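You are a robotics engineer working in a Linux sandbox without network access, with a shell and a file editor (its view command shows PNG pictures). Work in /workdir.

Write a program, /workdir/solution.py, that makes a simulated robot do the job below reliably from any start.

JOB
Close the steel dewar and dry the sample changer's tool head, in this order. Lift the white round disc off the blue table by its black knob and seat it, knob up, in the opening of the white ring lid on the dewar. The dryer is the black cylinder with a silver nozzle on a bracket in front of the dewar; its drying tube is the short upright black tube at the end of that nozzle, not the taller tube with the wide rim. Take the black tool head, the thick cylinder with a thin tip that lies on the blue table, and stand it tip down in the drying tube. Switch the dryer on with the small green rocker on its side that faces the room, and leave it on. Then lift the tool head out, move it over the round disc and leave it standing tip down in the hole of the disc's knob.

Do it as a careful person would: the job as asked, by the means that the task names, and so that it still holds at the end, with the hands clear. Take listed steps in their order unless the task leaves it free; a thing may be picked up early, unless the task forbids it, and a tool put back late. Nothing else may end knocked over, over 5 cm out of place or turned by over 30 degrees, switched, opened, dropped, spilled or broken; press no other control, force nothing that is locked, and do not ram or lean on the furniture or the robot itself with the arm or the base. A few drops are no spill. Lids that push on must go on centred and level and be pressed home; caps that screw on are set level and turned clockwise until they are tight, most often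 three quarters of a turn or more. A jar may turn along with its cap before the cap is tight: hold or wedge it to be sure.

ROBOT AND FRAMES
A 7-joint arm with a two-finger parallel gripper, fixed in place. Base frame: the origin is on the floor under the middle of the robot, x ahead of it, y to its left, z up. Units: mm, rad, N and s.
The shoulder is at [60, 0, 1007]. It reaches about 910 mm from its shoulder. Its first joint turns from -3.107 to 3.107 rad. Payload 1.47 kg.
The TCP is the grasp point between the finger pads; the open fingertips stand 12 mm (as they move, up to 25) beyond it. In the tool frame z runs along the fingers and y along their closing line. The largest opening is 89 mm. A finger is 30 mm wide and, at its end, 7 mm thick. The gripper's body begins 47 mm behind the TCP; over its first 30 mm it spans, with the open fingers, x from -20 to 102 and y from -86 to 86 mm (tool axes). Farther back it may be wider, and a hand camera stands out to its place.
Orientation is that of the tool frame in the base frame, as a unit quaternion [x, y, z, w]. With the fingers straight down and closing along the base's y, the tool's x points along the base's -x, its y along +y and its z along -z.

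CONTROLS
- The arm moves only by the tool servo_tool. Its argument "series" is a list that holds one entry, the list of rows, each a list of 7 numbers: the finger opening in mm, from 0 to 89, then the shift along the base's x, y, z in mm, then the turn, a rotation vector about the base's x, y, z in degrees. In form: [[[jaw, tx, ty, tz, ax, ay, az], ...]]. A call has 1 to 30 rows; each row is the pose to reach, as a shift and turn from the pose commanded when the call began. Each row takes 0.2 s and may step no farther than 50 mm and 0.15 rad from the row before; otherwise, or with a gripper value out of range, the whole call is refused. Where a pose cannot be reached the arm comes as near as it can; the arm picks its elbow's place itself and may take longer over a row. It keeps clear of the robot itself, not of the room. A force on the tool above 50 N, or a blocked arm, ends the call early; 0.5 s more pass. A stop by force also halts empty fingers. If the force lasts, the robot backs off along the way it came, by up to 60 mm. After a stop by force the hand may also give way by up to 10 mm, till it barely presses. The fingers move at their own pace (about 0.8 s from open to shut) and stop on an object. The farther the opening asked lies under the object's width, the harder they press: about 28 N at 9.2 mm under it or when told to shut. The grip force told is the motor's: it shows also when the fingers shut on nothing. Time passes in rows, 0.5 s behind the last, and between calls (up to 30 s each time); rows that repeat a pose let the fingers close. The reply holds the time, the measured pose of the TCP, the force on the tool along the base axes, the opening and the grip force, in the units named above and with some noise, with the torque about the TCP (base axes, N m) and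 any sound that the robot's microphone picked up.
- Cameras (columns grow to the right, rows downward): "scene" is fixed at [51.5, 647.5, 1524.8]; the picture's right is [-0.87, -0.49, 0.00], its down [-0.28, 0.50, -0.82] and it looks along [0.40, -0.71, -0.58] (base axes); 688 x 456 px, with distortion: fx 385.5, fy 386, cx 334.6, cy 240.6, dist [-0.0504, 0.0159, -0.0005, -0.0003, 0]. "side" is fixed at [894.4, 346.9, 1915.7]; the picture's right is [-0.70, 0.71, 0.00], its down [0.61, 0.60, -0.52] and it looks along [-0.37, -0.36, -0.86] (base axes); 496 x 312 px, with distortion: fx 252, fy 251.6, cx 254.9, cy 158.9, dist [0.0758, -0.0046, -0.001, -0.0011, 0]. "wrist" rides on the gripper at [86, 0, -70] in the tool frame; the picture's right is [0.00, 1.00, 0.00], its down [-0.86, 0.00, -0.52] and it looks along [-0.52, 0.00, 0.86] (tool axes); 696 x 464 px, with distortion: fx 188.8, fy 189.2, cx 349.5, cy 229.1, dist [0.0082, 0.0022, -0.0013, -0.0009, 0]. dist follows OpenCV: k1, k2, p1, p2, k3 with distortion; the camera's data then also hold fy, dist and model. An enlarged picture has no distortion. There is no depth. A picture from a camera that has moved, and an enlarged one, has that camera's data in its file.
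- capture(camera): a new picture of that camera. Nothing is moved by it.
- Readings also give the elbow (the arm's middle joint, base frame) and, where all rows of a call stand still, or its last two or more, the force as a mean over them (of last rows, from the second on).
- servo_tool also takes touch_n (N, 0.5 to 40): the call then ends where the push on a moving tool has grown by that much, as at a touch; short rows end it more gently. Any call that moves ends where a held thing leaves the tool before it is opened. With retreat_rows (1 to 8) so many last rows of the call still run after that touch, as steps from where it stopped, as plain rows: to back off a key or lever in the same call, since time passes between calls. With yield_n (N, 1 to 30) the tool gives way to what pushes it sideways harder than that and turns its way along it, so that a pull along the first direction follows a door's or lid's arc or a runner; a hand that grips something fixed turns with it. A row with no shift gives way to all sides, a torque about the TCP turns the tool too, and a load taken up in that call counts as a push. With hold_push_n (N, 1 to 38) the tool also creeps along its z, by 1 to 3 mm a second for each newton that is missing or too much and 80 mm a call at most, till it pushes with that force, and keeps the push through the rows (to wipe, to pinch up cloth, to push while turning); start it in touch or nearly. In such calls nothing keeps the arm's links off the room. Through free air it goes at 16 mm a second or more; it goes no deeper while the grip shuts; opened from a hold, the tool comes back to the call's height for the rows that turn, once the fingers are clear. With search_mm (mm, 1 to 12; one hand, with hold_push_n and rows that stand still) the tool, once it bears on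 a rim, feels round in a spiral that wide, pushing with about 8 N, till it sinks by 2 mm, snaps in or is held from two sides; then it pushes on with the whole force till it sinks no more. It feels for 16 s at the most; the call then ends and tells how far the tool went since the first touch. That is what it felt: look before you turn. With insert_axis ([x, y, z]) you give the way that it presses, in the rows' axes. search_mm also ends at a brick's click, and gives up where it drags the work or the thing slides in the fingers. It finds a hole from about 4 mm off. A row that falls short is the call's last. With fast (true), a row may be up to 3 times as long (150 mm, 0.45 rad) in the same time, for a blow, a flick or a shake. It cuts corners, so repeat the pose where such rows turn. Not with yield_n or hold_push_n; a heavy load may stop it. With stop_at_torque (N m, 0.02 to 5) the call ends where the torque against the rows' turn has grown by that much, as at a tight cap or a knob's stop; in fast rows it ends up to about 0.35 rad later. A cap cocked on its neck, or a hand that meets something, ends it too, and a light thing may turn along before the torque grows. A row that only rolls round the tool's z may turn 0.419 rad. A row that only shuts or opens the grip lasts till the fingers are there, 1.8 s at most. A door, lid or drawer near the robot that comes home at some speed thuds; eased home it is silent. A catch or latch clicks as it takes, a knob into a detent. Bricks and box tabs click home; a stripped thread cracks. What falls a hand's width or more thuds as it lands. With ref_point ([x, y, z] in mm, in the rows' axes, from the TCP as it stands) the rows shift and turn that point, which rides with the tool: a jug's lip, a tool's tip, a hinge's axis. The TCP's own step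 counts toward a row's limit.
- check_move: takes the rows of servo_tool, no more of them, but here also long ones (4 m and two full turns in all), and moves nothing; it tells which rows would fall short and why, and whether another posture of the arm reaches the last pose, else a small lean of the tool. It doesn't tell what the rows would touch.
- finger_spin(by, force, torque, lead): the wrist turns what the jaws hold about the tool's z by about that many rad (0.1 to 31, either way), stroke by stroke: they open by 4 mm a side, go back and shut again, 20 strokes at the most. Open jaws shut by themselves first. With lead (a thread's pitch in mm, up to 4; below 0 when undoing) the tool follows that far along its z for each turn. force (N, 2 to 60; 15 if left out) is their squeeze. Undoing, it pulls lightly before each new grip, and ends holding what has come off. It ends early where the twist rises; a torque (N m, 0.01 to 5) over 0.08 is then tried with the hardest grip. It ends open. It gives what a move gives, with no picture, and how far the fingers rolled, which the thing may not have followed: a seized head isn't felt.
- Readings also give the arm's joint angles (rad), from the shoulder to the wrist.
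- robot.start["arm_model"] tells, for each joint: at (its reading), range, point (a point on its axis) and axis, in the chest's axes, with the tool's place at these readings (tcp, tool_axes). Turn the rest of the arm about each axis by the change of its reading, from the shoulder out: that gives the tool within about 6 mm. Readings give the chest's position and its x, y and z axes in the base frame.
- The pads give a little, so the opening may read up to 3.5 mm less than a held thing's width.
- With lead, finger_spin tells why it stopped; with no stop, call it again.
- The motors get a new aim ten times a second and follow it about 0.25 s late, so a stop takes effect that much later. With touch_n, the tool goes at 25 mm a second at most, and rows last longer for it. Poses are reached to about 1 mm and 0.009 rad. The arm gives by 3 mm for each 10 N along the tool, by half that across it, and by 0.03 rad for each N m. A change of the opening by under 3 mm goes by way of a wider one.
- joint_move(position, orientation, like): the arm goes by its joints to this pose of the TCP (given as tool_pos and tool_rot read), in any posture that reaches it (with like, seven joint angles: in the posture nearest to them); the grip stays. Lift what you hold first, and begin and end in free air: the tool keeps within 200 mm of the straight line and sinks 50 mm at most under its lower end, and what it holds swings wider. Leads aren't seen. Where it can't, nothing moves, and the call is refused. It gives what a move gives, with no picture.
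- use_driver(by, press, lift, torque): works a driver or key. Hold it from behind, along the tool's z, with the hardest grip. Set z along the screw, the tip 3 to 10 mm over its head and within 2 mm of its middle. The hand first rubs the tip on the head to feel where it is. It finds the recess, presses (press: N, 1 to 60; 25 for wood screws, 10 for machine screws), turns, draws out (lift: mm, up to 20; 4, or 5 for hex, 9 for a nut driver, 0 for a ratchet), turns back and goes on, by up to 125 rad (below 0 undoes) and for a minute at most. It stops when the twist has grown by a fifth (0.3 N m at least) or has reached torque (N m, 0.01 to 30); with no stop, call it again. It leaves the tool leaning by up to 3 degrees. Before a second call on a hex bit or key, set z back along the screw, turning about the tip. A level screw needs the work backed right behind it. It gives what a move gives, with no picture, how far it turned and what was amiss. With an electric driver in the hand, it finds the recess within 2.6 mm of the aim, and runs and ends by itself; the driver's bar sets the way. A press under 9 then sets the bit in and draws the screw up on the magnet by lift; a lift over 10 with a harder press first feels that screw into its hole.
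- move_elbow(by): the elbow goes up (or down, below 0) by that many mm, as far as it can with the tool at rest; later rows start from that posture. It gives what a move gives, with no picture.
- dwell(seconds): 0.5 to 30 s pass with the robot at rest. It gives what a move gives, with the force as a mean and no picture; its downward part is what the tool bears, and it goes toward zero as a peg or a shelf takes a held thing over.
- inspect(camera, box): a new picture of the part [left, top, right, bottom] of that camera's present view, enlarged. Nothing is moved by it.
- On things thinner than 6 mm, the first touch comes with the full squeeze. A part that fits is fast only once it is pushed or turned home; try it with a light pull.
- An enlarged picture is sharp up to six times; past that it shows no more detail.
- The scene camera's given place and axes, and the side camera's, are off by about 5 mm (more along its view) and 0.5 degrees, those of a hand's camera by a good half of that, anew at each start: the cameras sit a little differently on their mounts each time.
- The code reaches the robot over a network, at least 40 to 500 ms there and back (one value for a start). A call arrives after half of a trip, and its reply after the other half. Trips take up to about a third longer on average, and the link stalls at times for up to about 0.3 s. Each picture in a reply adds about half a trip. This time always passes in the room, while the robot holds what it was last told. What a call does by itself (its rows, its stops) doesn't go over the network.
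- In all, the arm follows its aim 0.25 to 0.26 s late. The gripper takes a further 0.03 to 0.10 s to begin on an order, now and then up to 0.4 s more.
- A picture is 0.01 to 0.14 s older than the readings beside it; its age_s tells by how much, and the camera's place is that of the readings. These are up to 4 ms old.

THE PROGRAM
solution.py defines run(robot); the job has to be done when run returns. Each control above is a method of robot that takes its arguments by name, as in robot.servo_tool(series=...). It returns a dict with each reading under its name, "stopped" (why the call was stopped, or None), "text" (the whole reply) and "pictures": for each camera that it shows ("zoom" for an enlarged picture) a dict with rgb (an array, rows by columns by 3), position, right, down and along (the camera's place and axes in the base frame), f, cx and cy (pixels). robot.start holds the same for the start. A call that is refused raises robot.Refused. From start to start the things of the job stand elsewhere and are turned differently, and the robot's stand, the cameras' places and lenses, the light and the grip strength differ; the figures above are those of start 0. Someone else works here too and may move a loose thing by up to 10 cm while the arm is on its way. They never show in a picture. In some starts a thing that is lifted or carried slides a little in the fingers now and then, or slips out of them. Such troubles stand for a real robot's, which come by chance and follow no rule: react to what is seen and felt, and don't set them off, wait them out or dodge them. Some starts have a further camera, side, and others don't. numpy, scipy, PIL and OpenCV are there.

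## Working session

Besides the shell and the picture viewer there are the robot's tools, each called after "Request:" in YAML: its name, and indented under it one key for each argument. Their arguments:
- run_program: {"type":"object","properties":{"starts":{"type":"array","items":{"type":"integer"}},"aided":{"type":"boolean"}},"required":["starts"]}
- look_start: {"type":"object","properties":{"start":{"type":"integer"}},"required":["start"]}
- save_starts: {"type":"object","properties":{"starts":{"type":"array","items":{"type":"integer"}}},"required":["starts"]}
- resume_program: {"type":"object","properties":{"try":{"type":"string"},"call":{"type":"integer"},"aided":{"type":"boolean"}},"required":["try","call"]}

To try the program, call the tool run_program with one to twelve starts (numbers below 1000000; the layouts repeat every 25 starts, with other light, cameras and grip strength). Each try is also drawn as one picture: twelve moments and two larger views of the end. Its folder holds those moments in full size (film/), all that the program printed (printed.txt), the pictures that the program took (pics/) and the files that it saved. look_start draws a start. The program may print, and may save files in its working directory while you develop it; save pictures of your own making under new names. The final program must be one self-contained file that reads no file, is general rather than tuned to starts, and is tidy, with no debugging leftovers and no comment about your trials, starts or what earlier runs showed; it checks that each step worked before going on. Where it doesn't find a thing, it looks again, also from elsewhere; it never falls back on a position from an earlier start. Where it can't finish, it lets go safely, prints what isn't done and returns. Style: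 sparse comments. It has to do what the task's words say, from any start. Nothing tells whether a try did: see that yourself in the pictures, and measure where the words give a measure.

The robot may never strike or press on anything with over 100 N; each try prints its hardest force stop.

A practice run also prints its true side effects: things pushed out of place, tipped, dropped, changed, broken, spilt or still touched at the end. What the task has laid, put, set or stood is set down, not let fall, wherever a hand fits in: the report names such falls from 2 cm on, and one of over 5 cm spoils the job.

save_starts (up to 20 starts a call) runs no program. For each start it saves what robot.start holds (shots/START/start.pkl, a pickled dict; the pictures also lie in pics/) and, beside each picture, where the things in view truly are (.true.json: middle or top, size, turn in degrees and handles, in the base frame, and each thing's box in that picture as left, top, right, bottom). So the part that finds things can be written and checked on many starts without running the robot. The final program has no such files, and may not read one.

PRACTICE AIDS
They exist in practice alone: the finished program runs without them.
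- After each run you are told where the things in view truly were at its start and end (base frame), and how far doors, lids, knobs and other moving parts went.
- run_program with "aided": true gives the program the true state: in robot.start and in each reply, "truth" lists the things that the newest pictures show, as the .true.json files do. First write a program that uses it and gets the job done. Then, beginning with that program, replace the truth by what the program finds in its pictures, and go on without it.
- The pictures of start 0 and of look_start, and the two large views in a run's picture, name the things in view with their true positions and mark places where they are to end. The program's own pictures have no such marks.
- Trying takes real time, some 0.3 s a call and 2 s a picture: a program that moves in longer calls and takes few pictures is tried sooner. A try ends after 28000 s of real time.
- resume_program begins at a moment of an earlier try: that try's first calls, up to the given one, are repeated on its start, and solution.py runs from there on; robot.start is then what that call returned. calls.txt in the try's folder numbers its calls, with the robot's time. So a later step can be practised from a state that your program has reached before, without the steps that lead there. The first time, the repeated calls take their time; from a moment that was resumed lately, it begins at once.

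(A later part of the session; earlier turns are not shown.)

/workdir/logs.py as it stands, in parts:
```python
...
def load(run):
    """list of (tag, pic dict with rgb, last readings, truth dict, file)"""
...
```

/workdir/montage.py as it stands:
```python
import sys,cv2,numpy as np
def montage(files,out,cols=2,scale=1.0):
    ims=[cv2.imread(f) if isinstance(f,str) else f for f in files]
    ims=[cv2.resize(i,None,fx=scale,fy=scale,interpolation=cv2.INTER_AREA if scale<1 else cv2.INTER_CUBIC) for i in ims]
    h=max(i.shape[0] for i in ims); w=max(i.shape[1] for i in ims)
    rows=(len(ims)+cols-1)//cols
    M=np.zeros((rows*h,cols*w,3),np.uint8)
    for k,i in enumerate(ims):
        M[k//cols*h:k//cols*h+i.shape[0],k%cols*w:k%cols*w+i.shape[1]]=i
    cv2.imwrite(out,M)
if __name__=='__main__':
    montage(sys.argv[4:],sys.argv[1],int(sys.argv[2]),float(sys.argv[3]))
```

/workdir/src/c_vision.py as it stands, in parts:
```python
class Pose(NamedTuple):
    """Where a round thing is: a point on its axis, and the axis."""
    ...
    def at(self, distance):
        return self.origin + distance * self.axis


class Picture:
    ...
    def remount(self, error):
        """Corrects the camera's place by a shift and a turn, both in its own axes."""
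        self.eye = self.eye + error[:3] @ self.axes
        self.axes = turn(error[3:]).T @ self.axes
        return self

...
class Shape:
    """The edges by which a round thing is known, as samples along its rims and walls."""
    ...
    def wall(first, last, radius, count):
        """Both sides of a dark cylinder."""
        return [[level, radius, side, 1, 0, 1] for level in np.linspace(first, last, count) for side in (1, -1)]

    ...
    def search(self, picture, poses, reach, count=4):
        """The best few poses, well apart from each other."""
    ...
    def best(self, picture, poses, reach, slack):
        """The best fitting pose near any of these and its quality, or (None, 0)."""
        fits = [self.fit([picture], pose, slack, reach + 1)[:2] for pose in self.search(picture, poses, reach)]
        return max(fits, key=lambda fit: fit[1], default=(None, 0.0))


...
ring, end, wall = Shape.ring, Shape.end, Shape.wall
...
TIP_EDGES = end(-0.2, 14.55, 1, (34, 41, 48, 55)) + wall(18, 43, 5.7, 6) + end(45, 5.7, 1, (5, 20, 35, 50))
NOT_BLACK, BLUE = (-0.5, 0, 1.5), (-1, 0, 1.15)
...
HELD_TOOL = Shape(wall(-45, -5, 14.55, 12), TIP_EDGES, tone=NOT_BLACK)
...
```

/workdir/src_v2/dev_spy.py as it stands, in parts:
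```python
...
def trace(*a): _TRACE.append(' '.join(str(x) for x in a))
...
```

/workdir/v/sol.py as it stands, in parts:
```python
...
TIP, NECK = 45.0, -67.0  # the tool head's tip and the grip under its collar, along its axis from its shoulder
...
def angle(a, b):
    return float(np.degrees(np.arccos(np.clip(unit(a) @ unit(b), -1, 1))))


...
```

```bash
cd /workdir && cat src/c_vision.py
```

```text
class Pose(NamedTuple):
    """Where a round thing is: a point on its axis, and the axis."""
    origin: np.ndarray
    axis: np.ndarray = UP

    def at(self, distance):
        return self.origin + distance * self.axis


class Picture:
    def __init__(self, data):
        self.rgb = np.asarray(data["rgb"], np.float32)
        self.eye = np.array(data["position"], float)
        self.axes = Rotation.from_matrix([data["right"], data["down"], data["along"]]).as_matrix()
        self.focal = np.array([data["f"], data.get("fy", data["f"])])
        self.middle = np.array([data["cx"], data["cy"]])
        self.dist = np.array(data.get("dist", np.zeros(5)), float)

    def remount(self, error):
        """Corrects the camera's place by a shift and a turn, both in its own axes."""
        self.eye = self.eye + error[:3] @ self.axes
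        self.axes = turn(error[3:]).T @ self.axes
        return self

    def project(self, points):
        local = (points - self.eye) @ self.axes.T
        xy = np.clip(local[..., :2] / np.maximum(local[..., 2:], 1e-3), -2.2, 2.2)
        k1, k2, p1, p2, _ = self.dist
        square = (xy * xy).sum(-1, keepdims=True)
        xy = xy * (1 + square * (k1 + square * k2) + 2 * xy @ [[p2], [p1]]) + square * [p2, p1]
        return self.middle + self.focal * xy

    def shades(self, points, tone):
        """A mix of the colour channels at points in the room; nan outside the picture."""
        pixels = self.project(points).astype(np.float32)
        return cv2.remap(self.rgb @ np.float32(tone), pixels, None, cv2.INTER_LINEAR, borderValue=np.nan)


class Shape:
    """The edges by which a round thing is known, as samples along its rims and walls."""

    def __init__(self, *edges, tone=(0.33, 0.34, 0.33)):
        self.level, self.radius, self.phase, self.light, self.cap, self.is_wall = np.vstack(edges).T
        self.tone = tone

    @staticmethod
    def ring(level, radius, light, count):
        """A whole circle; light is 1 where its outside is the lighter side, else -1."""
        return [[level, radius, phase, light, 0, 0] for phase in np.arange(count) * 360 / count]

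    @staticmethod
    def end(level, radius, cap, phases):
        """The outline of a dark cylinder's end that faces along (1) or against (-1) the axis."""
        return [[level, radius, side * phase, 1, cap, 0] for phase in phases for side in (1, -1)]

    @staticmethod
    def wall(first, last, radius, count):
        """Both sides of a dark cylinder."""
        return [[level, radius, side, 1, 0, 1] for level in np.linspace(first, last, count) for side in (1, -1)]

    def outline(self, pose, eye):
        """Edge points and, square to the line of sight, their directions toward the lighter side."""
        origin, axis = pose.origin[..., None, :], pose.axis[..., None, :]
        height = dot(eye - origin, axis)
        toward = eye - origin - height[..., None] * axis + 1e-6
        grazing = np.arccos(np.minimum(self.radius / np.linalg.norm(toward, axis=-1), 1))
        phase = np.radians(np.where(self.cap * (height - self.level) > 0, 180 - self.phase, self.phase))
        phase = np.where(self.is_wall, self.phase * grazing, phase)[..., None]
        radial = np.cos(phase) * unit(toward) + np.sin(phase) * np.cross(axis, unit(toward))
        points = origin + self.level[:, None] * axis + self.radius[:, None] * radial
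        across = unit(np.cross(np.where(self.is_wall[:, None], axis, np.cross(axis, radial)), points - eye))
        return points, across * (self.light * np.sign(dot(across, radial + self.cap[:, None] * axis)))[..., None]

    def match(self, picture, poses, reach):
        """For many poses, how well the shades this far to either side of the edges agree: -1 to 1."""
        origins, axes = np.broadcast_arrays(*poses)
        scores = []
        for k in range(0, len(origins), 4000):
            points, across = self.outline(Pose(origins[k:k + 4000], axes[k:k + 4000]), picture.eye)
            light, dark = (picture.shades(points + side * reach * across, self.tone) for side in (1, -1))
            scores.append(np.nan_to_num(np.tanh(8 * (light - dark) / (abs(light + dark) + 20))).mean(-1))
        return np.concatenate(scores)

    def search(self, picture, poses, reach, count=4):
        """The best few poses, well apart from each other."""
        origins, axes = np.broadcast_arrays(*poses)
        scores, found = self.match(picture, poses, reach), []
        for _ in range(count):
            k = scores.argmax()
            if scores[k] > 0.2:
                found.append(Pose(origins[k], axes[k]))
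            scores[(np.linalg.norm(origins - origins[k], axis=1) < 3 * reach) & (axes @ axes[k] > 0.998)] = 0
        return found

    def edges(self, picture, pose, reach):
        """Model points, the planes of sight of the edges seen near them, and each point's gap to its plane."""
        points, across = self.outline(pose, picture.eye)
        pixel = norm(points.mean(0) - picture.eye) / picture.focal[0]
        steps = np.arange(-reach - 2 * pixel, reach + 2 * pixel, pixel / 4)
        shades = picture.shades(points[:, None] + steps[:, None] * across[:, None], self.tone)
        seen = np.isfinite(shades).all(1)
        points, across, shades = points[seen], across[seen], shades[seen]
        slope = gaussian_filter1d(shades, 4, order=1)
        peak = (slope > np.roll(slope, 1, 1)) & (slope >= np.roll(slope, -1, 1)) & (abs(steps) < reach + pixel)
        strength = peak * 14 * slope / (abs(shades) + 25)
        best = (np.sqrt(np.maximum(strength, 0)) / (1 + (steps / (reach + pixel)) ** 2)).argmax(1)
        clear = strength[np.arange(len(best)), best] > 0.06
        return points[clear], across[clear], -steps[best[clear]], max(pixel, 0.4), seen.sum()

    def fit(self, pictures, pose, slack, reach=6.0, mount_slack=(1e-6, 1e-6)):
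        """Refines a pose. slack is how far it may be off: sideways, in height, in tilt and in heading.
        Returns the pose, the share of the edges that agree with it, and the camera's mounting error."""
        stiffness = 1 / np.repeat([*slack, *mount_slack], [2, 1, 2, 1, 3, 3]) ** 2
        total = np.zeros(12)
        for window in np.r_[reach, np.geomspace(reach, 1.0, 5), 1.0]:
            views = [copy(picture).remount(total[6:]) for picture in pictures]
            rows, gaps, pixels, seen = [], [], [], 0
            for view in views:
                points, across, gap, pixel, count = self.edges(view, pose, window)
                spin = np.radians(np.cross(points - pose.origin, across))
                pan = np.radians(np.cross(across, points - view.eye))
                rows.append(np.hstack([across, spin, -across @ view.axes.T, pan @ view.axes.T]))
                gaps.append(gap)
                pixels.append(np.full(len(gap), pixel))
                seen += max(count, 0.7 * len(self.level))
            rows, gaps, pixels = np.vstack(rows), np.concatenate(gaps), np.concatenate(pixels)
            step = np.zeros(12)
            for scale in np.geomspace(window / 2, window / 8, 6):
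                weights = 1 / (1 + ((gaps + rows @ step) / (scale + pixels / 3)) ** 2) ** 2 / pixels ** 2
                step = -np.linalg.solve(rows.T * weights @ rows + np.diag(stiffness),
                                        rows.T * weights @ gaps + stiffness * total)
            total += step
            pose = Pose(pose.origin + step[:3], turn(step[3:6]) @ pose.axis)
        return pose, (abs(gaps + rows @ step) < 0.8 * pixels + 0.2).sum() / seen, total[6:]

    def best(self, picture, poses, reach, slack):
        """The best fitting pose near any of these and its quality, or (None, 0)."""
        fits = [self.fit([picture], pose, slack, reach + 1)[:2] for pose in self.search(picture, poses, reach)]
        return max(fits, key=lambda fit: fit[1], default=(None, 0.0))


def grid(centre, half, step):
    """Points of a level circular patch."""
    ticks = np.arange(-half, half + step / 2, step)
    offsets = np.stack(np.meshgrid(ticks, ticks, [0.0]), -1).reshape(-1, 3)
    return centre + offsets[np.linalg.norm(offsets, axis=1) <= half + step / 2]


def combine(origins, axes):
    return Pose(np.repeat(origins, len(axes), 0), np.tile(axes, (len(origins), 1)))


def around(pose, half, step, spread=0):
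    """Poses shifted up to half sideways and turned up to spread about the vertical."""
    axes = [turn(k * UP) @ pose.axis for k in np.arange(-spread, spread + 0.1, 0.75 * step)]
    return combine(grid(pose.origin, half, step), axes)


class Thing(NamedTuple):
    name: str
    sketch: Shape  # a few edges, for searching wide pictures
    shape: Shape
    step: float  # of that search
    span: tuple  # levels along the axis, and the radius round them, that a close-up has to show
    slack: tuple
    quality: float


# Origins: the seat in the lid, the underside of the disc, the tube's mouth, the shoulder behind the tool's tip.
ring, end, wall = Shape.ring, Shape.end, Shape.wall
KNOB_EDGES = ring(11.9, 35.8, 1, 32) + ring(31, 21.4, -1, 24) + ring(31, 10.5, 1, 16)
HEAD_EDGES = end(-139.5, 28, -1, (10, 30, 50)) + wall(-136, -109, 28, 8)
BODY_EDGES = end(-106, 28, 1, (50, 56, 62, 68)) + end(-95.6, 19.6, 1, (56, 63, 70)) + wall(-78, -5, 14.55, 14)
TIP_EDGES = end(-0.2, 14.55, 1, (34, 41, 48, 55)) + wall(18, 43, 5.7, 6) + end(45, 5.7, 1, (5, 20, 35, 50))
NOT_BLACK, BLUE = (-0.5, 0, 1.5), (-1, 0, 1.15)

LID = Thing("ring lid", Shape(ring(-2.3, 84.6, 1, 16), ring(9.8, 157.2, -1, 20)),
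            Shape(ring(-2.3, 84.6, 1, 60), ring(9.8, 157.2, -1, 60)), 10, ([5], 170), (20, 10, 0.01, 0.01), 0.6)
DISC = Thing("disc", Shape(ring(11.9, 35.8, 1, 12), ring(6.6, 95, -1, 20)),
             Shape(KNOB_EDGES, ring(6.6, 95, -1, 48)), 10, ([10], 110), (20, 5, 3, 0.01), 0.5)
TUBE = Thing("drying tube", Shape(ring(0, 14.5, 1, 12), ring(0, 19.8, 1, 12)),
             Shape(ring(0, 14.5, 1, 36), ring(0, 19.8, 1, 24)), 3, ([0], 60), (5, 0.5, 0.01, 0.01), 0.65)
TOOL = Thing("tool head",
             Shape(wall(-130, -112, 28, 2), end(-106, 28, 1, [50]), wall(-82, -8, 14.55, 6), end(0, 14.55, 1, [45]),
                   wall(22, 36, 5.7, 2), end(45, 5.7, 1, [10]), tone=BLUE),
             Shape(HEAD_EDGES, BODY_EDGES, TIP_EDGES, tone=NOT_BLACK), 8, ([-130, 40], 45), (10, 1, 0.3, 10), 0.6)
STANDING_TOOL = Shape(HEAD_EDGES, BODY_EDGES, tone=NOT_BLACK)
HELD_TOOL = Shape(wall(-45, -5, 14.55, 12), TIP_EDGES, tone=NOT_BLACK)


def green_patch(picture):
    """The line of sight to the largest green patch and its height as an angle, or None."""
    red, green, blue = cv2.split(cv2.GaussianBlur(picture.rgb, (0, 0), 1))
    mask = (green > 1.45 * red + 8) & (green > 1.15 * blue + 2)
    boxes = cv2.connectedComponentsWithStats(mask.astype(np.uint8))[2][1:]
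    if not len(boxes) or boxes[:, 4].max() < 40:
        return None
    box = boxes[boxes[:, 4].argmax()]
    middle = box[:2] + (box[2:4] - 1) / 2
    return unit(np.r_[(middle - picture.middle) / picture.focal, 1] @ picture.axes), box[3] / picture.focal[1]


class Eye:
    """The wrist camera."""

    def __init__(self, robot, arm):
        self.robot, self.arm = robot, arm
        self.lens = Picture(robot.start["pictures"]["wrist"])
        self.place, self.axes = (self.lens.eye - arm.pos) @ arm.rot, self.lens.axes @ arm.rot
        self.error = np.zeros(6)

    def face(self, target, side, tilt, distance):
        """Takes the camera to where it sees the target above the fingers."""
        rot = aim(self.arm.radial(target) + side, tilt)
        pos = target - rot @ (distance * unit(self.axes[2] - 0.14 * self.axes[1]) + self.place)
        self.arm.go(self.arm.within_reach(at_height(pos, max(pos[2], CLEAR - 45)), rot), rot)

    def wide(self):
        return Picture(self.robot.capture(camera="wrist")["pictures"]["wrist"]).remount(self.error)

    def zoom(self, pose, levels, radius):
        """A close-up of everything within the radius of these levels on a pose's axis."""
        lens = self.lens
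        lens.eye, lens.axes = self.arm.pos + self.arm.rot @ self.place, self.axes @ self.arm.rot.T
        offsets = radius * np.vstack([lens.axes[:2], -lens.axes[:2]])
        pixels = lens.project(np.vstack([pose.at(level) + offsets for level in levels]))
        corner = np.array(lens.rgb.shape[1::-1]) - 1
        box = np.r_[np.clip(pixels.min(0), 0, corner - 40), np.clip(pixels.max(0), 40, corner)]
        reply = self.robot.inspect(camera="wrist", box=box.astype(int).tolist())
        return Picture(reply["pictures"]["zoom"]).remount(self.error)

    def measure(self, thing, rough, half=18):
        """The thing's pose from a close-up, or None if it is not near the rough pose."""
        step = 0.3 * thing.step
        poses = around(rough, half, step, 12 * (thing is TOOL))
        pose, quality = thing.shape.best(self.zoom(rough, *thing.span), poses, step, thing.slack)
        return pose if quality > thing.quality else None

    def locate(self, thing, hints):
        """Searches round the hinted poses, then all round the robot, each time from another side."""
        sweep = [hints[-1]._replace(origin=at_height(self.arm.model.shoulder + 560 * heading(k), hints[-1].origin[2]))
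                 for k in (45, 0, 90, -45, -90)]
        for hint, (side, tilt) in zip(hints + hints[-1:] + sweep, cycle([(0, 35), (-25, 42), (25, 28)])):
            self.face(hint.origin, side, tilt, 320)
            poses = around(hint, 240, thing.step, 180 * (thing is TOOL))
            for rough in thing.sketch.search(self.wide(), poses, 0.85 * thing.step):
                pose = self.measure(thing, rough)
                if pose:
                    return pose
        raise Trouble(f"the {thing.name} is not to be found")

    def calibrate(self, lid):
        """Views the lid from four sides, which gives its place and the camera's true mounting."""
        self.error, pictures = np.zeros(6), []
        for side, tilt in ((0, 35), (-70, 35), (0, 8), (70, 35)):
            self.face(lid.origin, side, tilt, 270)
            pictures.append(self.zoom(lid, *LID.span))
        lid, quality, error = LID.shape.fit(pictures, lid, (20, 0.1, 0.01, 0.01), 8, (5, 0.5))
        if quality < LID.quality:
            raise Trouble("the views of the ring lid do not agree")
        self.error = error
        return Pose(at_height(lid.origin, SEAT))

    def held_tool(self):
        self.arm.rest(0.6)
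        pos, rot = self.arm.pos, self.arm.rot
        slant, level, depth = np.mgrid[40:110:2, -21:22:3, -38:27:2.5].reshape(3, -1)
        axes = np.c_[np.sin(np.radians(slant)), 0 * slant, np.cos(np.radians(slant))] @ rot.T
        poses = Pose(pos + np.outer(depth, rot[:, 2]) - (NECK + level)[:, None] * axes, axes)
        picture = self.zoom(Pose(pos, rot @ turn([0, SLANT + 8, 0])[:, 2]), [0, 110], 35)
        pose, quality = HELD_TOOL.best(picture, poses, 2.5, (20, 20, 10, 10))
        if quality < 0.65:
            raise Trouble("the tool head is not seen in the fingers")
        return pose

    def standing_tool(self, hole):
        """The pose of the tool head if it stands in the hole, else None."""
        poses = combine(grid(hole, 8, 4), unit(grid(-140 * UP, 28, 3.5)))
        pose, quality = STANDING_TOOL.best(self.zoom(Pose(hole), [0, 130], 45), poses, 2.5, (4, 2, 10, 10))
        return pose if quality > 0.6 and norm(pose.origin - hole) < 14 else None
```

```bash
cd /workdir && cat src/d_job.py
```

```text
def lying(place):
    """The tool head on the table: it rests on its thick end and its tip."""
    return Pose(at_height(place, TABLE + 16), aim(0, 83)[:, 2])


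class Job:
    def __init__(self, robot):
        self.robot = robot
        self.arm = Arm(robot)
        self.eye = Eye(robot, self.arm)
        self.lid = self.tube = self.knob = self.along_table = None
        self.knob_side = 0  # a second grip on the knob comes from another side
        self.disc_hints, self.tool_hints = [], []
        self.tool_hole = None  # the hole in which the tool head may be standing
        self.taken_at = None  # the hand's pose when it shut on what it holds

    def sightings(self, thing, height):
        """Where the first pictures seem to show a thing, the likeliest place first."""
        poses = Pose(grid(at_height(self.arm.model.shoulder, height), 820, thing.step))
        scores = [thing.sketch.match(Picture(data), poses, 0.9 * thing.step)
                  for data in self.robot.start["pictures"].values()]
        return [Pose(poses.origin[score.argmax()]) for score in sorted(scores, key=np.max, reverse=True)]

    def find_lid(self):
        rough = self.eye.locate(LID, self.sightings(LID, SEAT))
        self.lid = self.eye.calibrate(Pose(at_height(rough.origin, SEAT))).origin
        self.disc_hints = self.sightings(DISC, TABLE)

    def find_tube(self):
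        tube = self.eye.locate(TUBE, [Pose(at_height(self.lid + 450 * heading(self.along_table + 150), MOUTH))])
        self.eye.face(tube.origin, -20, 40, 240)
        tube = self.eye.measure(TUBE, tube, half=6)
        if tube is None:
            raise Trouble("the drying tube is not where it was first seen")
        self.tube = tube.origin

    def seat_disc(self):
        if not self.arm.holding:
            self.take_disc()
        self.carry_disc()
        self.lay_disc()
        self.eye.face(self.lid, 0, 30, 250)
        disc = self.eye.measure(DISC, Pose(self.lid))
        if not disc or norm(disc.origin - self.lid) > 7 or disc.origin[2] > SEAT + 1.7 or angle(disc.axis, UP) > 1.2:
            raise Trouble("the disc does not lie in its seat")
        self.knob = at_height(disc.origin, SEAT + KNOB_TOP)

    def disc_grasp(self, disc):
        """Fingertips flat on the disc; beside the dewar, the camera is turned away from it."""
        arm, outward, above = self.arm, disc.origin - self.lid, disc.at(50)
        azimuth = bearing(outward) if norm(outward) > 200 else arm.radial(above)
        tilt = swing(UP, disc.axis) if angle(disc.axis, UP) > 1.5 else np.eye(3)
        rot = tilt @ aim(azimuth + self.knob_side, 0)
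        if not arm.reaches(above, rot):
            rot = arm.leaned(above, tilt @ aim(arm.radial(above), 0))
        return disc.at(DISC_TOP) - fingertip(80) * rot[:, 2], rot

    def take_disc(self):
        """The knob is a cone that holds only at its foot, so the fingertips go down onto the disc."""
        arm = self.arm
        disc = self.eye.locate(DISC, self.disc_hints)
        self.disc_hints.insert(0, Pose(disc.origin))
        if self.along_table is None:
            self.along_table = bearing(disc.origin - self.lid)
        grasp, rot = self.disc_grasp(disc)
        arm.go(arm.within_reach(grasp + 90 * UP, rot), rot)
        arm.grip(80)
        disc = self.eye.measure(DISC, disc)
        if not disc:
            raise Trouble("the disc is no longer where it was")
        grasp, rot = self.disc_grasp(disc)
        arm.move(arm.within_reach(grasp + 45 * UP, rot), rot)
        arm.move(grasp + 28 * UP, step=10)
        touched = arm.feel(-36 * UP, 3, step=3)
        there = self.eye.measure(DISC, disc, half=6)
        if not touched or not there or norm((there.origin - disc.origin)[:2]) > 4 or arm.pos[2] > grasp[2] + 6:
            raise Trouble("the knob is not between the fingers")
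        arm.line(arm.commanded[0] - 2 * UP)
        self.shut()
        self.knob_side = 22 - self.knob_side
        arm.line(arm.pos + 20 * UP, step=4)
        if arm.opening < KNOB_GRIP or arm.weight() < 1.2:
            self.let_go()
            raise Trouble("the knob slid out of the fingers")

    def carry_disc(self):
        """Raises the disc over the table, clear of the dewar's flange, and takes it low over the lid."""
        arm, over = self.arm, self.lid + 72 * UP
        level = aim(bearing(arm.rot[:, 0]), 0)
        if arm.pos[2] < SEAT:
            outward = at_height(arm.pos - self.lid, 0)
            beside = over + 360 * unit(outward)
            if norm(outward) < 350:
                arm.move(at_height(beside, arm.pos[2]), step=15)
            arm.move(beside, arm.leaned(beside, level))
        self.disc_hints.insert(0, Pose(self.lid))
        arm.move(over, arm.leaned(over, level))
        if arm.opening < KNOB_GRIP:
            self.let_go()
            raise Trouble("the knob slid in the fingers")

    def lay_disc(self):
        arm = self.arm
        rot = arm.leaned(self.lid + 30 * UP, aim(bearing(arm.rot[:, 0]), 0))
        seated = self.lid - (fingertip(arm.opening) + DISC_TOP) * rot[:, 2]
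        arm.move(seated + 14 * UP, rot, step=6)
        arm.feel(-22 * UP, 4)
        if arm.holding and arm.pos[2] > seated[2] + 2:
            arm.settle()
        arm.grip(82)
        above = arm.pos + 40 * UP
        arm.move(above, arm.leaned(above, rot), step=10)
        arm.grip(OPEN)

    def shut(self):
        self.arm.grip(SHUT)
        self.taken_at = self.arm.pos, self.arm.rot

    def let_go(self):
        """Lowers whatever is between the fingers until it is borne, and opens."""
        if self.arm.jaw == SHUT and self.arm.opening > 4:
            self.arm.feel(-70 * UP, 3, step=3)
        self.arm.grip(OPEN)

    def stand_tool_in_tube(self):
        self.stand_tool(self.tube)

    def stand_tool_in_knob(self):
        self.stand_tool(self.knob)

    def stand_tool(self, hole):
        if not self.arm.holding:
            tool = None if self.tool_hole is None else self.view_standing_tool(self.tool_hole)
            if tool:
                self.take_standing_tool(tool)
            else:
                self.take_lying_tool()
        self.insert_tool(hole)
        if not self.eye.standing_tool(hole):
            raise Trouble("the tool head does not stand in the hole")

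    def facing_hole(self, hole, tilt=SLANT):
        """The hand at a hole, with the camera underneath and beside the dryer's nozzle."""
        return aim(self.arm.radial(hole) + 20, tilt, 180)

    def stand_back(self, hole):
        """A place from which the camera sees all of the tool head in a hole, clear of the taller tube."""
        rot = self.facing_hole(hole)
        return hole + 110 * UP - 70 * rot[:, 2] + 50 * rot[:, 1], rot

    def view_standing_tool(self, hole):
        self.arm.go(*self.stand_back(hole), CARRY)
        return self.eye.standing_tool(hole)

    def reach_neck(self, tool, rot, short):
        self.arm.move(tool.at(NECK) - 65 * rot[:, 2], rot)
        if self.arm.line(tool.at(NECK) - short * rot[:, 2], step=10, touch=5):
            raise Trouble("the fingers met something on their way to the tool head")

    def lift_tool(self, height):
        arm = self.arm
        self.shut()
        if not 25 < arm.opening < 33:
            arm.grip(OPEN)
            raise Trouble("the fingers missed the tool head's neck")
        arm.line(arm.pos + height * UP, step=6)
        if not 25 < arm.opening < 33 or arm.weight() < 1.8:
            self.let_go()
            raise Trouble("the tool head did not come up with the hand")

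    def take_standing_tool(self, tool):
        self.reach_neck(tool, swing(-UP, tool.axis) @ self.facing_hole(tool.origin), 0)
        self.lift_tool(TIP + 15)

    def take_lying_tool(self):
        arm = self.arm
        tool = self.eye.locate(TOOL, self.tool_hints + [lying(self.lid + 600 * heading(self.along_table))])
        self.tool_hints = [lying(tool.origin)]
        rot = arm.leaned(tool.at(NECK) + 30 * UP, aim(bearing(tool.axis), 83 - SLANT))
        arm.go(arm.within_reach(tool.at(NECK) - 110 * rot[:, 2], rot), rot)
        tool = self.confirm_tool(tool)
        self.reach_neck(tool, rot, 6)
        self.confirm_tool(tool)
        self.lift_tool(8)
        self.roll_tool(tool)

    def roll_tool(self, tool):
        """Low over the table and away from its edge, rolls the hand until the tool head lies on a finger."""
        arm = self.arm
        spot = at_height(self.lid + 615 * heading(bearing(self.lid - self.tube) + 31), arm.pos[2])
        yaw = wrap(arm.radial(spot) - 10 - bearing(tool.axis))
        first = turn(yaw * UP) @ arm.rot
        twist = turn_vector(aim(arm.radial(spot) + 35, 90, 90) @ first.T)
        arm.move(spot + (6 + abs(yaw) / 3) * UP, turn(0.15 * twist) @ first, step=15)
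        if (self.eye.held_tool().at(NECK) - arm.pos) @ arm.rot[:, 2] > 13:
            self.let_go()
            raise Trouble("the tool head slid toward the fingertips")
        for share, height in ((0.35, 18), (0.6, 42), (1, 100)):
            arm.travel(spot + height * UP, turn(share * twist) @ first)

    def confirm_tool(self, before):
        tool = self.eye.measure(TOOL, before, half=9)
        if not tool or norm(tool.at(NECK) - before.at(NECK)) > 6:
            raise Trouble("the tool head is no longer where it was")
        return tool

    def insert_tool(self, hole):
        """On the way the fingers point a little upward: should the grip give, the collar rests on them."""
        arm = self.arm
        for place in (arm.pos + 15 * UP, at_height(arm.pos, CARRY), at_height(hole, CARRY), hole + 160 * UP):
            rot = self.facing_hole(place, 95)
            arm.travel(arm.within_reach(place, rot), rot)
        for _ in range(4):
            tool = self.eye.held_tool()
            rot = self.facing_hole(hole, min(angle(tool.axis, arm.rot[:, 2]), 90))
            inserted = hole - 30 * UP + rot @ arm.rot.T @ (arm.pos - tool.at(30))
            hover = inserted + (TIP + 30) * UP
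            if arm.is_at(hover, rot):
                break
            arm.move(hover, rot, step=15)
        lowest = max(inserted[2] - 8, hole[2] - 18 - (rot @ CAMERA_CORNER)[2])
        arm.move(inserted + (TIP + 8) * UP, rot, step=10)
        arm.feel((lowest - arm.pos[2]) * UP, 4, step=3)
        if arm.pos[2] > inserted[2] + 22:
            arm.line(arm.pos + 40 * UP, step=10)
            raise Trouble("the tool head's tip missed the hole")
        self.tool_hole = hole
        arm.grip(OPEN)
        arm.rest(1)
        arm.move(arm.pos - 65 * rot[:, 2], step=15)
        arm.move(*self.stand_back(hole))

    def find_rocker(self, rot, tips):
        """Triangulates the green rocker from two places in front of the dryer."""
        guess = at_height(self.tube + 160 * heading(self.along_table + 10), MOUTH - 65)
        back, rays = -heading(bearing(rot[:, 2])), []
        for out, up in ((110, 160), (100, 20), (130, 90), (70, 120)):
            self.arm.go(guess + out * back + up * UP - tips, rot, CLEAR if not rays else TABLE)
            picture = self.eye.zoom(Pose(guess), [0], 90)
            patch = green_patch(picture)
            if patch:
                rays.append((np.eye(3) - np.outer(patch[0], patch[0]), picture.eye))
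            if len(rays) == 2:
                rocker = np.linalg.solve(sum(a for a, _ in rays), sum(a @ eye for a, eye in rays))
                if all(norm(a @ (rocker - eye)) < 4 for a, eye in rays) and norm(rocker - guess) < 90:
                    return rocker
                rays.pop(0)
        raise Trouble("the green rocker is not to be found")

    def switch_on(self):
        """Presses the rocker's upper half, marked I, with the edge of the shut fingers."""
        arm = self.arm
        facing = bearing(self.lid - self.tube) - 58
        rot, inward = aim(facing - 12, 55), heading(facing)
        tips = rot @ [15, 0, fingertip(SHUT)]
        arm.move(arm.within_reach(at_height(arm.pos, CLEAR), arm.rot))
        arm.grip(SHUT)
        rocker = self.find_rocker(rot, tips)
        ready = rocker + 10 * UP - 70 * inward - tips
        arm.move(ready, rot)
        before = green_patch(self.eye.zoom(Pose(rocker), [0], 45))
        arm.move(ready + 54 * inward)
        arm.heard = ""
        arm.feel(24 * inward, 8, step=1.5)
        arm.move(ready)
        after = green_patch(self.eye.zoom(Pose(rocker), [0], 45))
        arm.move(ready - 20 * inward + 200 * UP)
        arm.grip(OPEN)
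        if "click" not in arm.heard and not (before and after and after[1] > 1.08 * before[1]):
            raise Trouble("the rocker did not tip over")
        arm.rest(10)

    def clear_hand(self):
        self.arm.move(self.arm.pos - 60 * heading(bearing(self.arm.rot[:, 2])) + 40 * UP)

    def recover(self):
        """Leaves the hand empty and free, unless it still holds its load."""
        arm = self.arm
        arm.rest(1)
        if not arm.holding:
            self.let_go()
            arm.line(arm.pos - 50 * arm.rot[:, 2], step=10)

    def put_back(self):
        """Sets a held thing down where it was taken up, and lifts the hand."""
        arm = self.arm
        if arm.holding:
            pos, rot = self.taken_at
            arm.go(arm.within_reach(pos + 100 * UP, rot), rot, CARRY)
            arm.move(pos + 60 * UP)
        self.let_go()
        arm.move(arm.pos - 50 * arm.rot[:, 2], step=10)

    def attempt(self, step, tries=6):
        for _ in range(tries):
            try:
                step()
                return True
            except (Trouble, self.robot.Refused) as trouble:
                print(f"{step.__name__.replace('_', ' ')}: {trouble}")
                self.recover()
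        return False


def run(robot):
    job = Job(robot)
    steps = [job.find_lid, job.seat_disc, job.find_tube, job.stand_tool_in_tube, job.switch_on,
             job.stand_tool_in_knob, job.clear_hand]
    for done, step in enumerate(steps):
        if not job.attempt(step):
            job.attempt(job.put_back, tries=1)
            print("Not done:", ", ".join(step.__name__.replace("_", " ") for step in steps[done:]))
            return
    print("The dewar is closed, the dryer is on and the tool head stands in the disc's knob.")
```

```bash
cd /workdir && ls runs | tail -8 && ls runs/045_start15 runs/045_start15/pics && cat src/exp17.py src/dev_spy.py src/dev_wrap.py && cat runs/045_start15/printed.txt runs/045_start13/printed.txt; cat tr.py rep.py
```

```text
044_start11
044_start12
044_start19
044_start22
044_start24
044_start3
045_start13
045_start15
runs/045_start15:
calls.txt
film
film.png
log.pkl
pics
printed.txt
solution.py
trace.txt

runs/045_start15/pics:
000_scene.json
000_scene.png
000_side.json
000_side.png
000_wrist.json
000_wrist.png
003_wrist.json
003_wrist.png
004_zoom.json
004_zoom.png
006_zoom.json
006_zoom.png
009_zoom.json
009_zoom.png
011_zoom.json
011_zoom.png
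014_zoom.json
014_zoom.png
018_wrist.json
018_wrist.png
019_zoom.json
019_zoom.png
024_zoom.json
024_zoom.png
028_zoom.json
028_zoom.png
035_zoom.json
035_zoom.png
046_wrist.json
046_wrist.png
047_zoom.json
047_zoom.png
052_zoom.json
052_zoom.png
056_zoom.json
056_zoom.png
063_zoom.json
063_zoom.png
070_wrist.json
070_wrist.png
072_zoom.json
072_zoom.png
078_wrist.json
078_wrist.png
080_zoom.json
080_zoom.png
087_wrist.json
087_wrist.png
090_zoom.json
090_zoom.png
098_wrist.json
098_wrist.png
101_zoom.json
101_zoom.png

SAVE_PICS = True
def _run(robot):
    job = Job(robot); arm = job.arm; eye = job.eye
    job.find_lid()
    job.along_table = bearing(job.disc_hints[0].origin - job.lid)
    job.along_table = 90 + 45 * round((job.along_table - 90) / 45)
    job.tube = at_height(job.lid + turn((job.along_table - 90) * UP) @ [-244, -386, 0], MOUTH)
    job.attempt(job.take_lying_tool)
    def look():
        robot.tag = 'held'
        o = robot.capture(camera='wrist')
        t = {t['name']: t for t in o['truth']}.get('tool head')
        print('(%.0f,%.0f,t%d,o%.0f)' % (*((np.array(t['centre']) - arm.pos) @ arm.rot)[[0, 2]], t['tilt'], arm.opening) if t else '?', end=' ')
        try: p = eye.held_tool(); print('seen', np.round(((p.at(-47) - arm.pos) @ arm.rot)), 'slant %.0f' % angle(p.axis, arm.rot[:, 2]))
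        except Trouble as e: print(e)
    p = at_height(arm.pos, 960)
    arm.travel(p, job.facing_hole(p, 95)); look()
    for tilt in (95, 110, 125):
        arm.travel(at_height(p, 1050), job.facing_hole(p, tilt))
        arm.grip(33); arm.rest(1); arm.grip(SHUT)
        arm.travel(at_height(p, 1050), job.facing_hole(p, 95)); look()

import pickle as _pickle
_TRACE = []
def trace(*a): _TRACE.append(' '.join(str(x) for x in a))
class Spy:
    def __init__(self, robot):
        self.r = robot; self.Refused = robot.Refused; self.start = dict(robot.start); self.n = 0; self.log = []
        if 'arm_model' not in self.start: self.start.update(ARMSTART)
        self.truth = {t['name']: t for t in robot.start.get('truth', [])}
        self.tag = 'start'; self.last = robot.start
        self._keep('start', {}, robot.start)
    def _keep(self, name, kw, o):
        self.log.append(dict(call=name, tag=self.tag, kw={k: v for k, v in kw.items() if k != 'series'}, out={k: v for k, v in o.items() if k != 'pictures'},
                             pics={k: {**{a: b for a, b in p.items() if a != 'rgb'}, 'png': cv2.imencode('.jpg', p['rgb'], [1, 98, cv2.IMWRITE_JPEG_SAMPLING_FACTOR, cv2.IMWRITE_JPEG_SAMPLING_FACTOR_444])[1] if SAVE_PICS else None} for k, p in o.get('pictures', {}).items()}, last={k: v for k, v in self.last.items() if k not in ('pictures', 'truth')}))
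    def save(self):
        _pickle.dump(self.log, open('log.pkl', 'wb')); open('trace.txt', 'w').write('\n'.join(_TRACE) + '\n')
    def __getattr__(self, name):
        def call(**kw):
            self.n += 1
            try: o = getattr(self.r, name)(**kw)
            except self.r.Refused as e:
                trace('#%d %s REFUSED %s' % (self.n, name, e)); raise
            self.truth.update({t['name']: t for t in o.get('truth', [])})
            if 'tool_pos' in o:
                self.last = o
                extra = [l for l in o['text'].splitlines() if l.startswith(('heard', 'out of'))]
                trace('#%d %s t=%.0f p=%s F=%s o=%s q=%s %s %s' % (self.n, name[:5], o['t'], o['tool_pos'], o['ft_force'], o['opening'], np.round(o['joint angles'], 2).tolist(), (o['stopped'] or '')[:90], extra or ''))
            else:
                trace('#%d %s %s' % (self.n, name, self.tag), *['| %s %s t%s y%s' % (t['name'], t.get('centre'), t.get('tilt'), t.get('yaw')) for t in o.get('truth', []) if t['name'] in ('round disc', 'tool head')])
            self._keep(name, kw, o)
            return o
        return call
SAVE_PICS = False

import sys as _sys, time as _time, traceback as _tb
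def _r(v): return np.round(np.asarray(v, float), 1).tolist()
def _instrument():
    best = Shape.best
    def traced(self, picture, poses, reach, slack):
        pose, q = best(self, picture, poses, reach, slack)
        trace('      BEST %s q=%.2f' % (_sys._getframe(1).f_code.co_name, q), *([] if pose is None else [_r(pose.origin), 'tilt %.1f az %.0f' % (min(angle(pose.axis, UP), angle(pose.axis, -UP)), bearing(pose.axis))]))
        return pose, q
    Shape.best = traced
    def wrap_method(cls, name):
        f = getattr(cls, name)
        def g(self, *a, **k):
            old = self.robot.tag; self.robot.tag = name + ('-' + a[0].name.split()[-1] if a and isinstance(a[0], Thing) else '')
            if name not in ('measure', 'held_tool', 'held_disc', 'standing_tool'): trace('>>', self.robot.tag)
            try:
                out = f(self, *a, **k)
                if name == 'calibrate': trace('      CAL', _r(out.origin), np.round(self.error, 2).tolist(), self.robot.truth.get('ring lid seat', {}).get('top'))
                if name == 'find_rocker': trace('      ROCKER', _r(out), self.robot.truth.get('dryer switch', {}).get('centre'))
                return out
            except Exception as e:
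                if cls is Job and name in ('find_lid', 'find_tube', 'seat_disc', 'stand_tool', 'switch_on', 'clear_hand', 'put_back'): trace('!! %s after call %d: %s' % (name, self.robot.n, e))
                raise
            finally: self.robot.tag = old
        g.__name__ = name
        setattr(cls, name, g)
    for n in ('locate', 'measure', 'calibrate', 'held_tool', 'standing_tool'): wrap_method(Eye, n)
    for n in ('find_lid', 'find_tube', 'seat_disc', 'take_disc', 'carry_disc', 'lay_disc', 'stand_tool', 'take_lying_tool', 'take_standing_tool', 'view_standing_tool', 'roll_tool', 'insert_tool', 'switch_on', 'find_rocker', 'clear_hand', 'recover', 'put_back'): wrap_method(Job, n)
_instrument()
_run = run
def run(robot):
    robot = Spy(robot)
    try: _run(robot)
    finally: robot.save()
take lying tool: the tool head slid toward the fingertips
(20,9,t23,o29) seen [18.  0. 12.] slant 71
(29,-6,t5,o29) seen [29.  0. -2.] slant 92
(29,-25,t4,o34) seen [ 29.   0. -21.] slant 92
(40,-36,t1,o34) the tool head is not seen in the fingers
(19,11,t25,o29) seen [18. -0. 13.] slant 69
(41,-18,t1,o39) seen [ 42.   0. -15.] slant 97
(41,-18,t1,o39) seen [ 42.  -0. -15.] slant 97
(40,-18,t1,o39) seen [ 42.  -0. -14.] slant 97
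import sys,re
# tr.py run [from-pattern [lines]] : compact trace
L=open('runs/'+sys.argv[1]+'/trace.txt').read().splitlines()
if len(sys.argv)>2:
    k=[i for i,l in enumerate(L) if re.search(sys.argv[2],l)]; k=k[0] if k else 0
    L=L[max(0,k-int(sys.argv[4]) if len(sys.argv)>4 else k):k+(int(sys.argv[3]) if len(sys.argv)>3 else 40)]
for l in L:
    l=re.sub(r' q=\[.*?\]','',l).replace('stopped in row','STOP').replace('the force on the tool changed by as much as was asked; the commanded po','touch').replace(', ',' ')
    print(l[:170])
import sys,glob,re,pickle,numpy as np
from scipy.spatial.transform import Rotation as R
for run in sorted(sum([glob.glob('runs/'+a+'*') for a in sys.argv[1:]],[])):
    try: T=open(run+'/trace.txt').read()
    except FileNotFoundError: print(run,'no trace'); continue
    L=pickle.load(open(run+'/log.pkl','rb'))
    out=[]
    for e in L:
        if e['tag']=='held_tool' and e['call']=='inspect':
            t={t['name']:t for t in e['out'].get('truth',[])}.get('tool head')
            if t:
                p=np.array(e['last']['tool_pos']);r=R.from_quat(e['last']['tool_rot']).as_matrix()
                c=(np.array(t['centre'])-p)@r; out.append('(%.0f,%.0f)'%(c[0],c[2]))
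    q=lambda n: ' '.join(re.findall(r'BEST %s q=(\S+)'%n,T))
    print(run[5:],'ref',T.count('REFUSED'),'oor',T.count('out of reach'),'held',q('held_tool'),'stand',q('standing_tool'),'meas min',min(re.findall(r'BEST measure q=(\S+)',T),default=None),*out)
    for l in re.findall(r'^!!.*',T,re.M): print('     ',l[:150])
```

```bash
cd /workdir && python3 montage.py v/m.png 3 0.8 runs/045_start15/pics/072_zoom.png runs/045_start15/pics/080_zoom.png runs/045_start15/pics/090_zoom.png runs/045_start15/pics/101_zoom.png runs/045_start15/pics/098_wrist.png runs/045_start15/pics/035_zoom.png; python3 tr.py 045_start15 roll_tool 14 14
```

```text
#14 capture locate-head | round disc [219.0 515.0 815.0] t0 y-140.0 | tool head [21.0 689.0 825.0] t83 y-45.0
#15 inspect measure-head | round disc [219.0 515.0 815.0] t0 y-140.0 | tool head [21.0 689.0 825.0] t83 y-45.0
      BEST measure q=0.78 [32.1 734.3 815.9] tilt 83.0 az 77
#16 joint t=44 p=[13.4 615.4 1158.8] F=[0.2 -0.3 -0.5] o=88.7  
#17 servo t=46 p=[12.4 645.3 932.1] F=[0.0 0.0 1.1] o=88.7  
#18 inspect measure-head | round disc [219.0 515.0 815.0] t0 y-140.0 | tool head [21.0 689.0 825.0] t83 y-45.0
      BEST measure q=0.91 [31.2 734.5 815.5] tilt 82.9 az 77
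#19 servo t=49 p=[13.1 654.6 886.9] F=[-0.2 -0.3 -0.5] o=88.7  
#20 servo t=52 p=[16.4 668.7 830.3] F=[0.1 0.6 0.0] o=88.7  
#21 inspect measure-head | round disc [219.0 515.0 815.0] t0 y-140.0 | tool head [21.0 689.0 825.0] t83 y-45.0
      BEST measure q=0.74 [31.2 734.3 815.6] tilt 82.9 az 77
#22 servo t=55 p=[16.3 668.5 830.1] F=[0.6 1.3 0.4] o=29.0  
#23 servo t=56 p=[16.5 667.9 836.0] F=[0.6 0.2 -4.1] o=29.0  
#24 dwell t=58 p=[16.6 668.4 837.8] F=[-0.3 -0.3 -4.1] o=29.0  
>> roll_tool
#25 servo t=60 p=[67.4 700.5 847.8] F=[-0.1 0.3 0.0] o=30.7  
#26 dwell t=61 p=[67.9 700.3 848.3] F=[-0.1 1.2 3.1] o=30.5  
#27 inspect held_tool | round disc [219.0 515.0 815.0] t0 y-140.0 | tool head [68.0 727.0 825.0] t83 y-47.0
      BEST held_tool q=0.98 [80.2 771.7 813.9] tilt 84.0 az 74
#28 servo t=64 p=[67.9 699.6 848.4] F=[0.2 0.0 -1.4] o=29.9 STOP 2: touchs 
#29 servo t=66 p=[68.0 700.1 847.9] F=[0.5 -1.2 -0.9] o=88.9  
>> recover
#30 dwell t=68 p=[68.1 700.1 848.0] F=[-0.8 0.2 -0.7] o=88.9  
#31 servo t=69 p=[68.1 700.1 848.0] F=[0.4 -0.5 -0.3] o=88.9  
#32 servo t=70 p=[76.1 683.7 893.9] F=[-0.8 -1.1 -0.9] o=88.9  
>> take_lying_tool
>> locate-head
#33 servo t=75 p=[75.2 654.0 1159.9] F=[0.1 -0.1 -0.1] o=88.9  
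```

View /workdir/v/m.png

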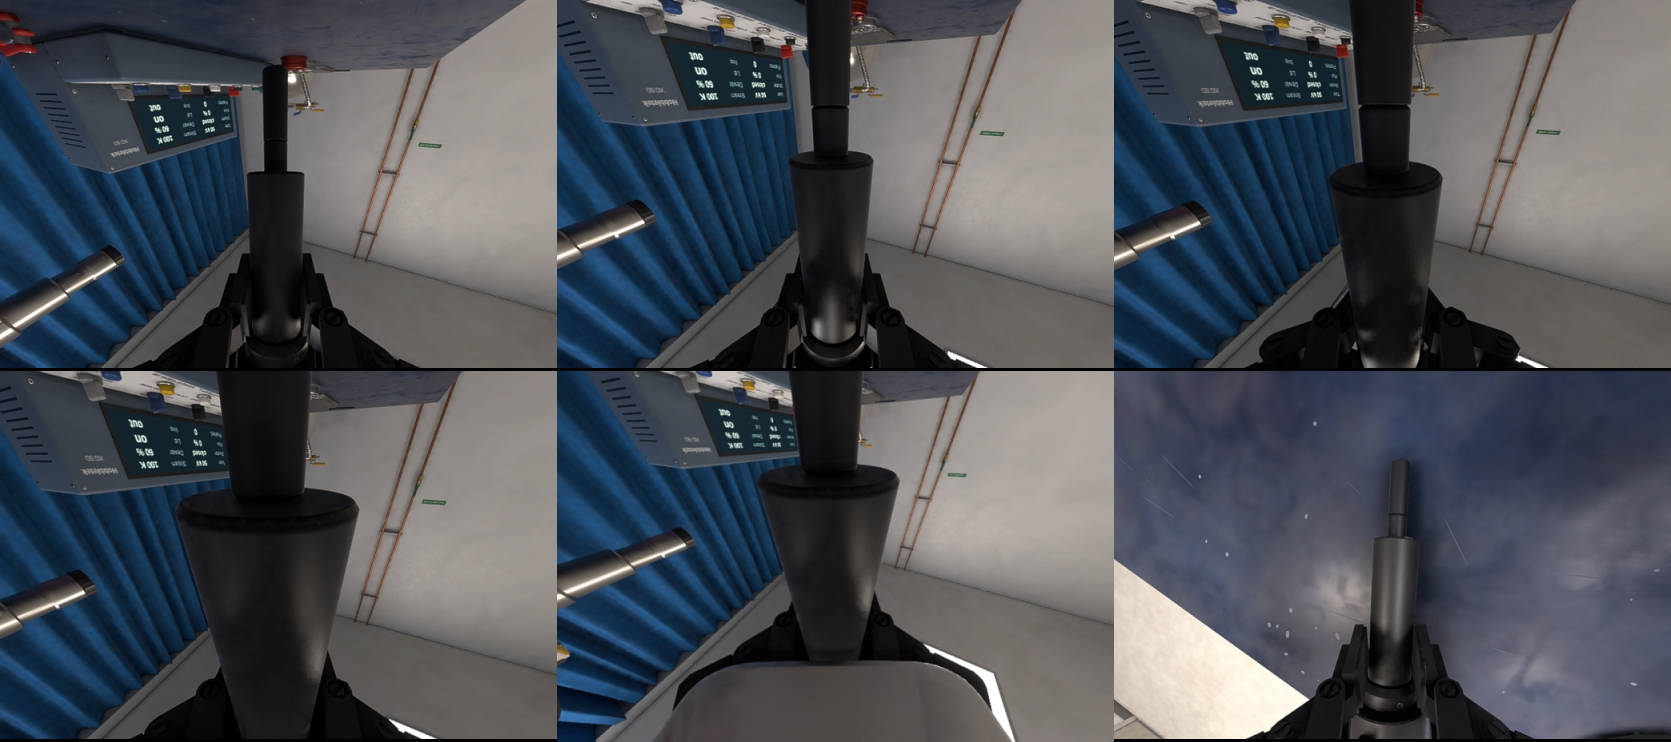

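```bash
cd /workdir && cat > t36.py <<'EOF'
import sys,glob,pickle,numpy as np,cv2,json,os
src=''.join(open('src/%s.py'%n).read() for n in ('a_base','b_arm','c_vision','d_job'))
exec(src)
def entries(run):
    L=pickle.load(open(run+'/log.pkl','rb'))
    T=open(run+'/trace.txt').read()
    import re
    m=re.search(r'CAL \[.*?\] (\[.*?\])',T); err=np.array(eval(m.group(1)))
    for e in L:
        if e['tag']=='held_tool' and e['call']=='inspect' and e['pics']['zoom']['png'] is not None:
            p=dict(e['pics']['zoom']); p['rgb']=cv2.imdecode(p['png'],1)
            t={t['name']:t for t in e['out'].get('truth',[])}.get('tool head')
            yield Picture(p).remount(err),np.array(e['last']['tool_pos']),Rotation.from_quat(e['last']['tool_rot']).as_matrix(),t
def fit(shape,pic,pos,rot,g):
    slant, level, depth = g.reshape(3, -1)
    axes = np.c_[np.sin(np.radians(slant)), 0 * slant, np.cos(np.radians(slant))] @ rot.T
    poses = Pose(pos + np.outer(depth, rot[:, 2]) - (NECK + level)[:, None] * axes, axes)
    return shape.best(pic, poses, 2.5, (20, 20, 10, 10))
if __name__=='__main__':
  for run in sorted(glob.glob('runs/045*')):
    for pic,pos,rot,t in entries(run):
        c=(np.array(t['centre'])-pos)@rot
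        s='(%.0f,%.0f)'%(c[0],c[2])
        for shape,g in ((HELD_TOOL,np.mgrid[40:110:2,-21:22:3,-38:27:2.5]),(HELD_TOOL,np.mgrid[40:110:2,-24:22:3,-38:27:2.5]),
             (Shape(wall(-45,-5,14.55,12),TIP_EDGES,wall(3,12,5.2,3),tone=NOT_BLACK),np.mgrid[40:110:2,-24:22:3,-38:27:2.5])):
            p,q=fit(shape,pic,pos,rot,g)
            s+='  | q %.2f'%q+(' %s sl %.0f'%(np.round((p.at(-47)-pos)@rot),angle(p.axis,rot[:,2])) if p else '')
        print(s)
EOF
python3 t36.py
```

```text
(18,11)  | q 0.98 [18. -0. 15.] sl 70  | q 0.98 [18. -0. 15.] sl 70  | q 0.93 [18. -0. 14.] sl 70
(19,10)  | q 0.94 [18. -0. 13.] sl 69  | q 0.94 [18. -0. 13.] sl 69  | q 0.95 [18. -0. 13.] sl 69
(41,-18)  | q 0.85 [ 42.   0. -15.] sl 97  | q 0.85 [ 42.   0. -15.] sl 97  | q 0.89 [ 42.   0. -15.] sl 97
(41,-18)  | q 0.88 [ 42.  -0. -15.] sl 97  | q 0.88 [ 42.  -0. -15.] sl 97  | q 0.91 [ 42.  -0. -15.] sl 97
(40,-18)  | q 0.91 [ 42.  -0. -14.] sl 98  | q 0.91 [ 42.  -0. -15.] sl 97  | q 0.91 [ 42.  -0. -14.] sl 98
(18,31)  | q 0.96 [16.  0. 36.] sl 68  | q 0.96 [16.  0. 36.] sl 68  | q 0.52 [  2.  -0. -20.] sl 106
(20,9)  | q 0.98 [19. -1. 13.] sl 70  | q 0.98 [19. -1. 13.] sl 70  | q 0.93 [19. -1. 13.] sl 70
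(20,9)  | q 0.92 [18.  0. 12.] sl 71  | q 0.92 [18.  0. 12.] sl 71  | q 0.90 [19.  0. 14.] sl 76
(29,-6)  | q 0.95 [29.  0. -2.] sl 92  | q 0.95 [29.  0. -2.] sl 92  | q 0.87 [29.  0. -1.] sl 92
(29,-25)  | q 0.95 [ 29.   0. -21.] sl 92  | q 0.95 [ 29.   0. -21.] sl 92  | q 0.82 [ 29.   0. -22.] sl 92
(40,-37)  | q 0.63 [ -4.  -3. -14.] sl 101  | q 0.63 [ -4.  -3. -14.] sl 101  | q 0.59 [  6.  -2. -15.] sl 106
```

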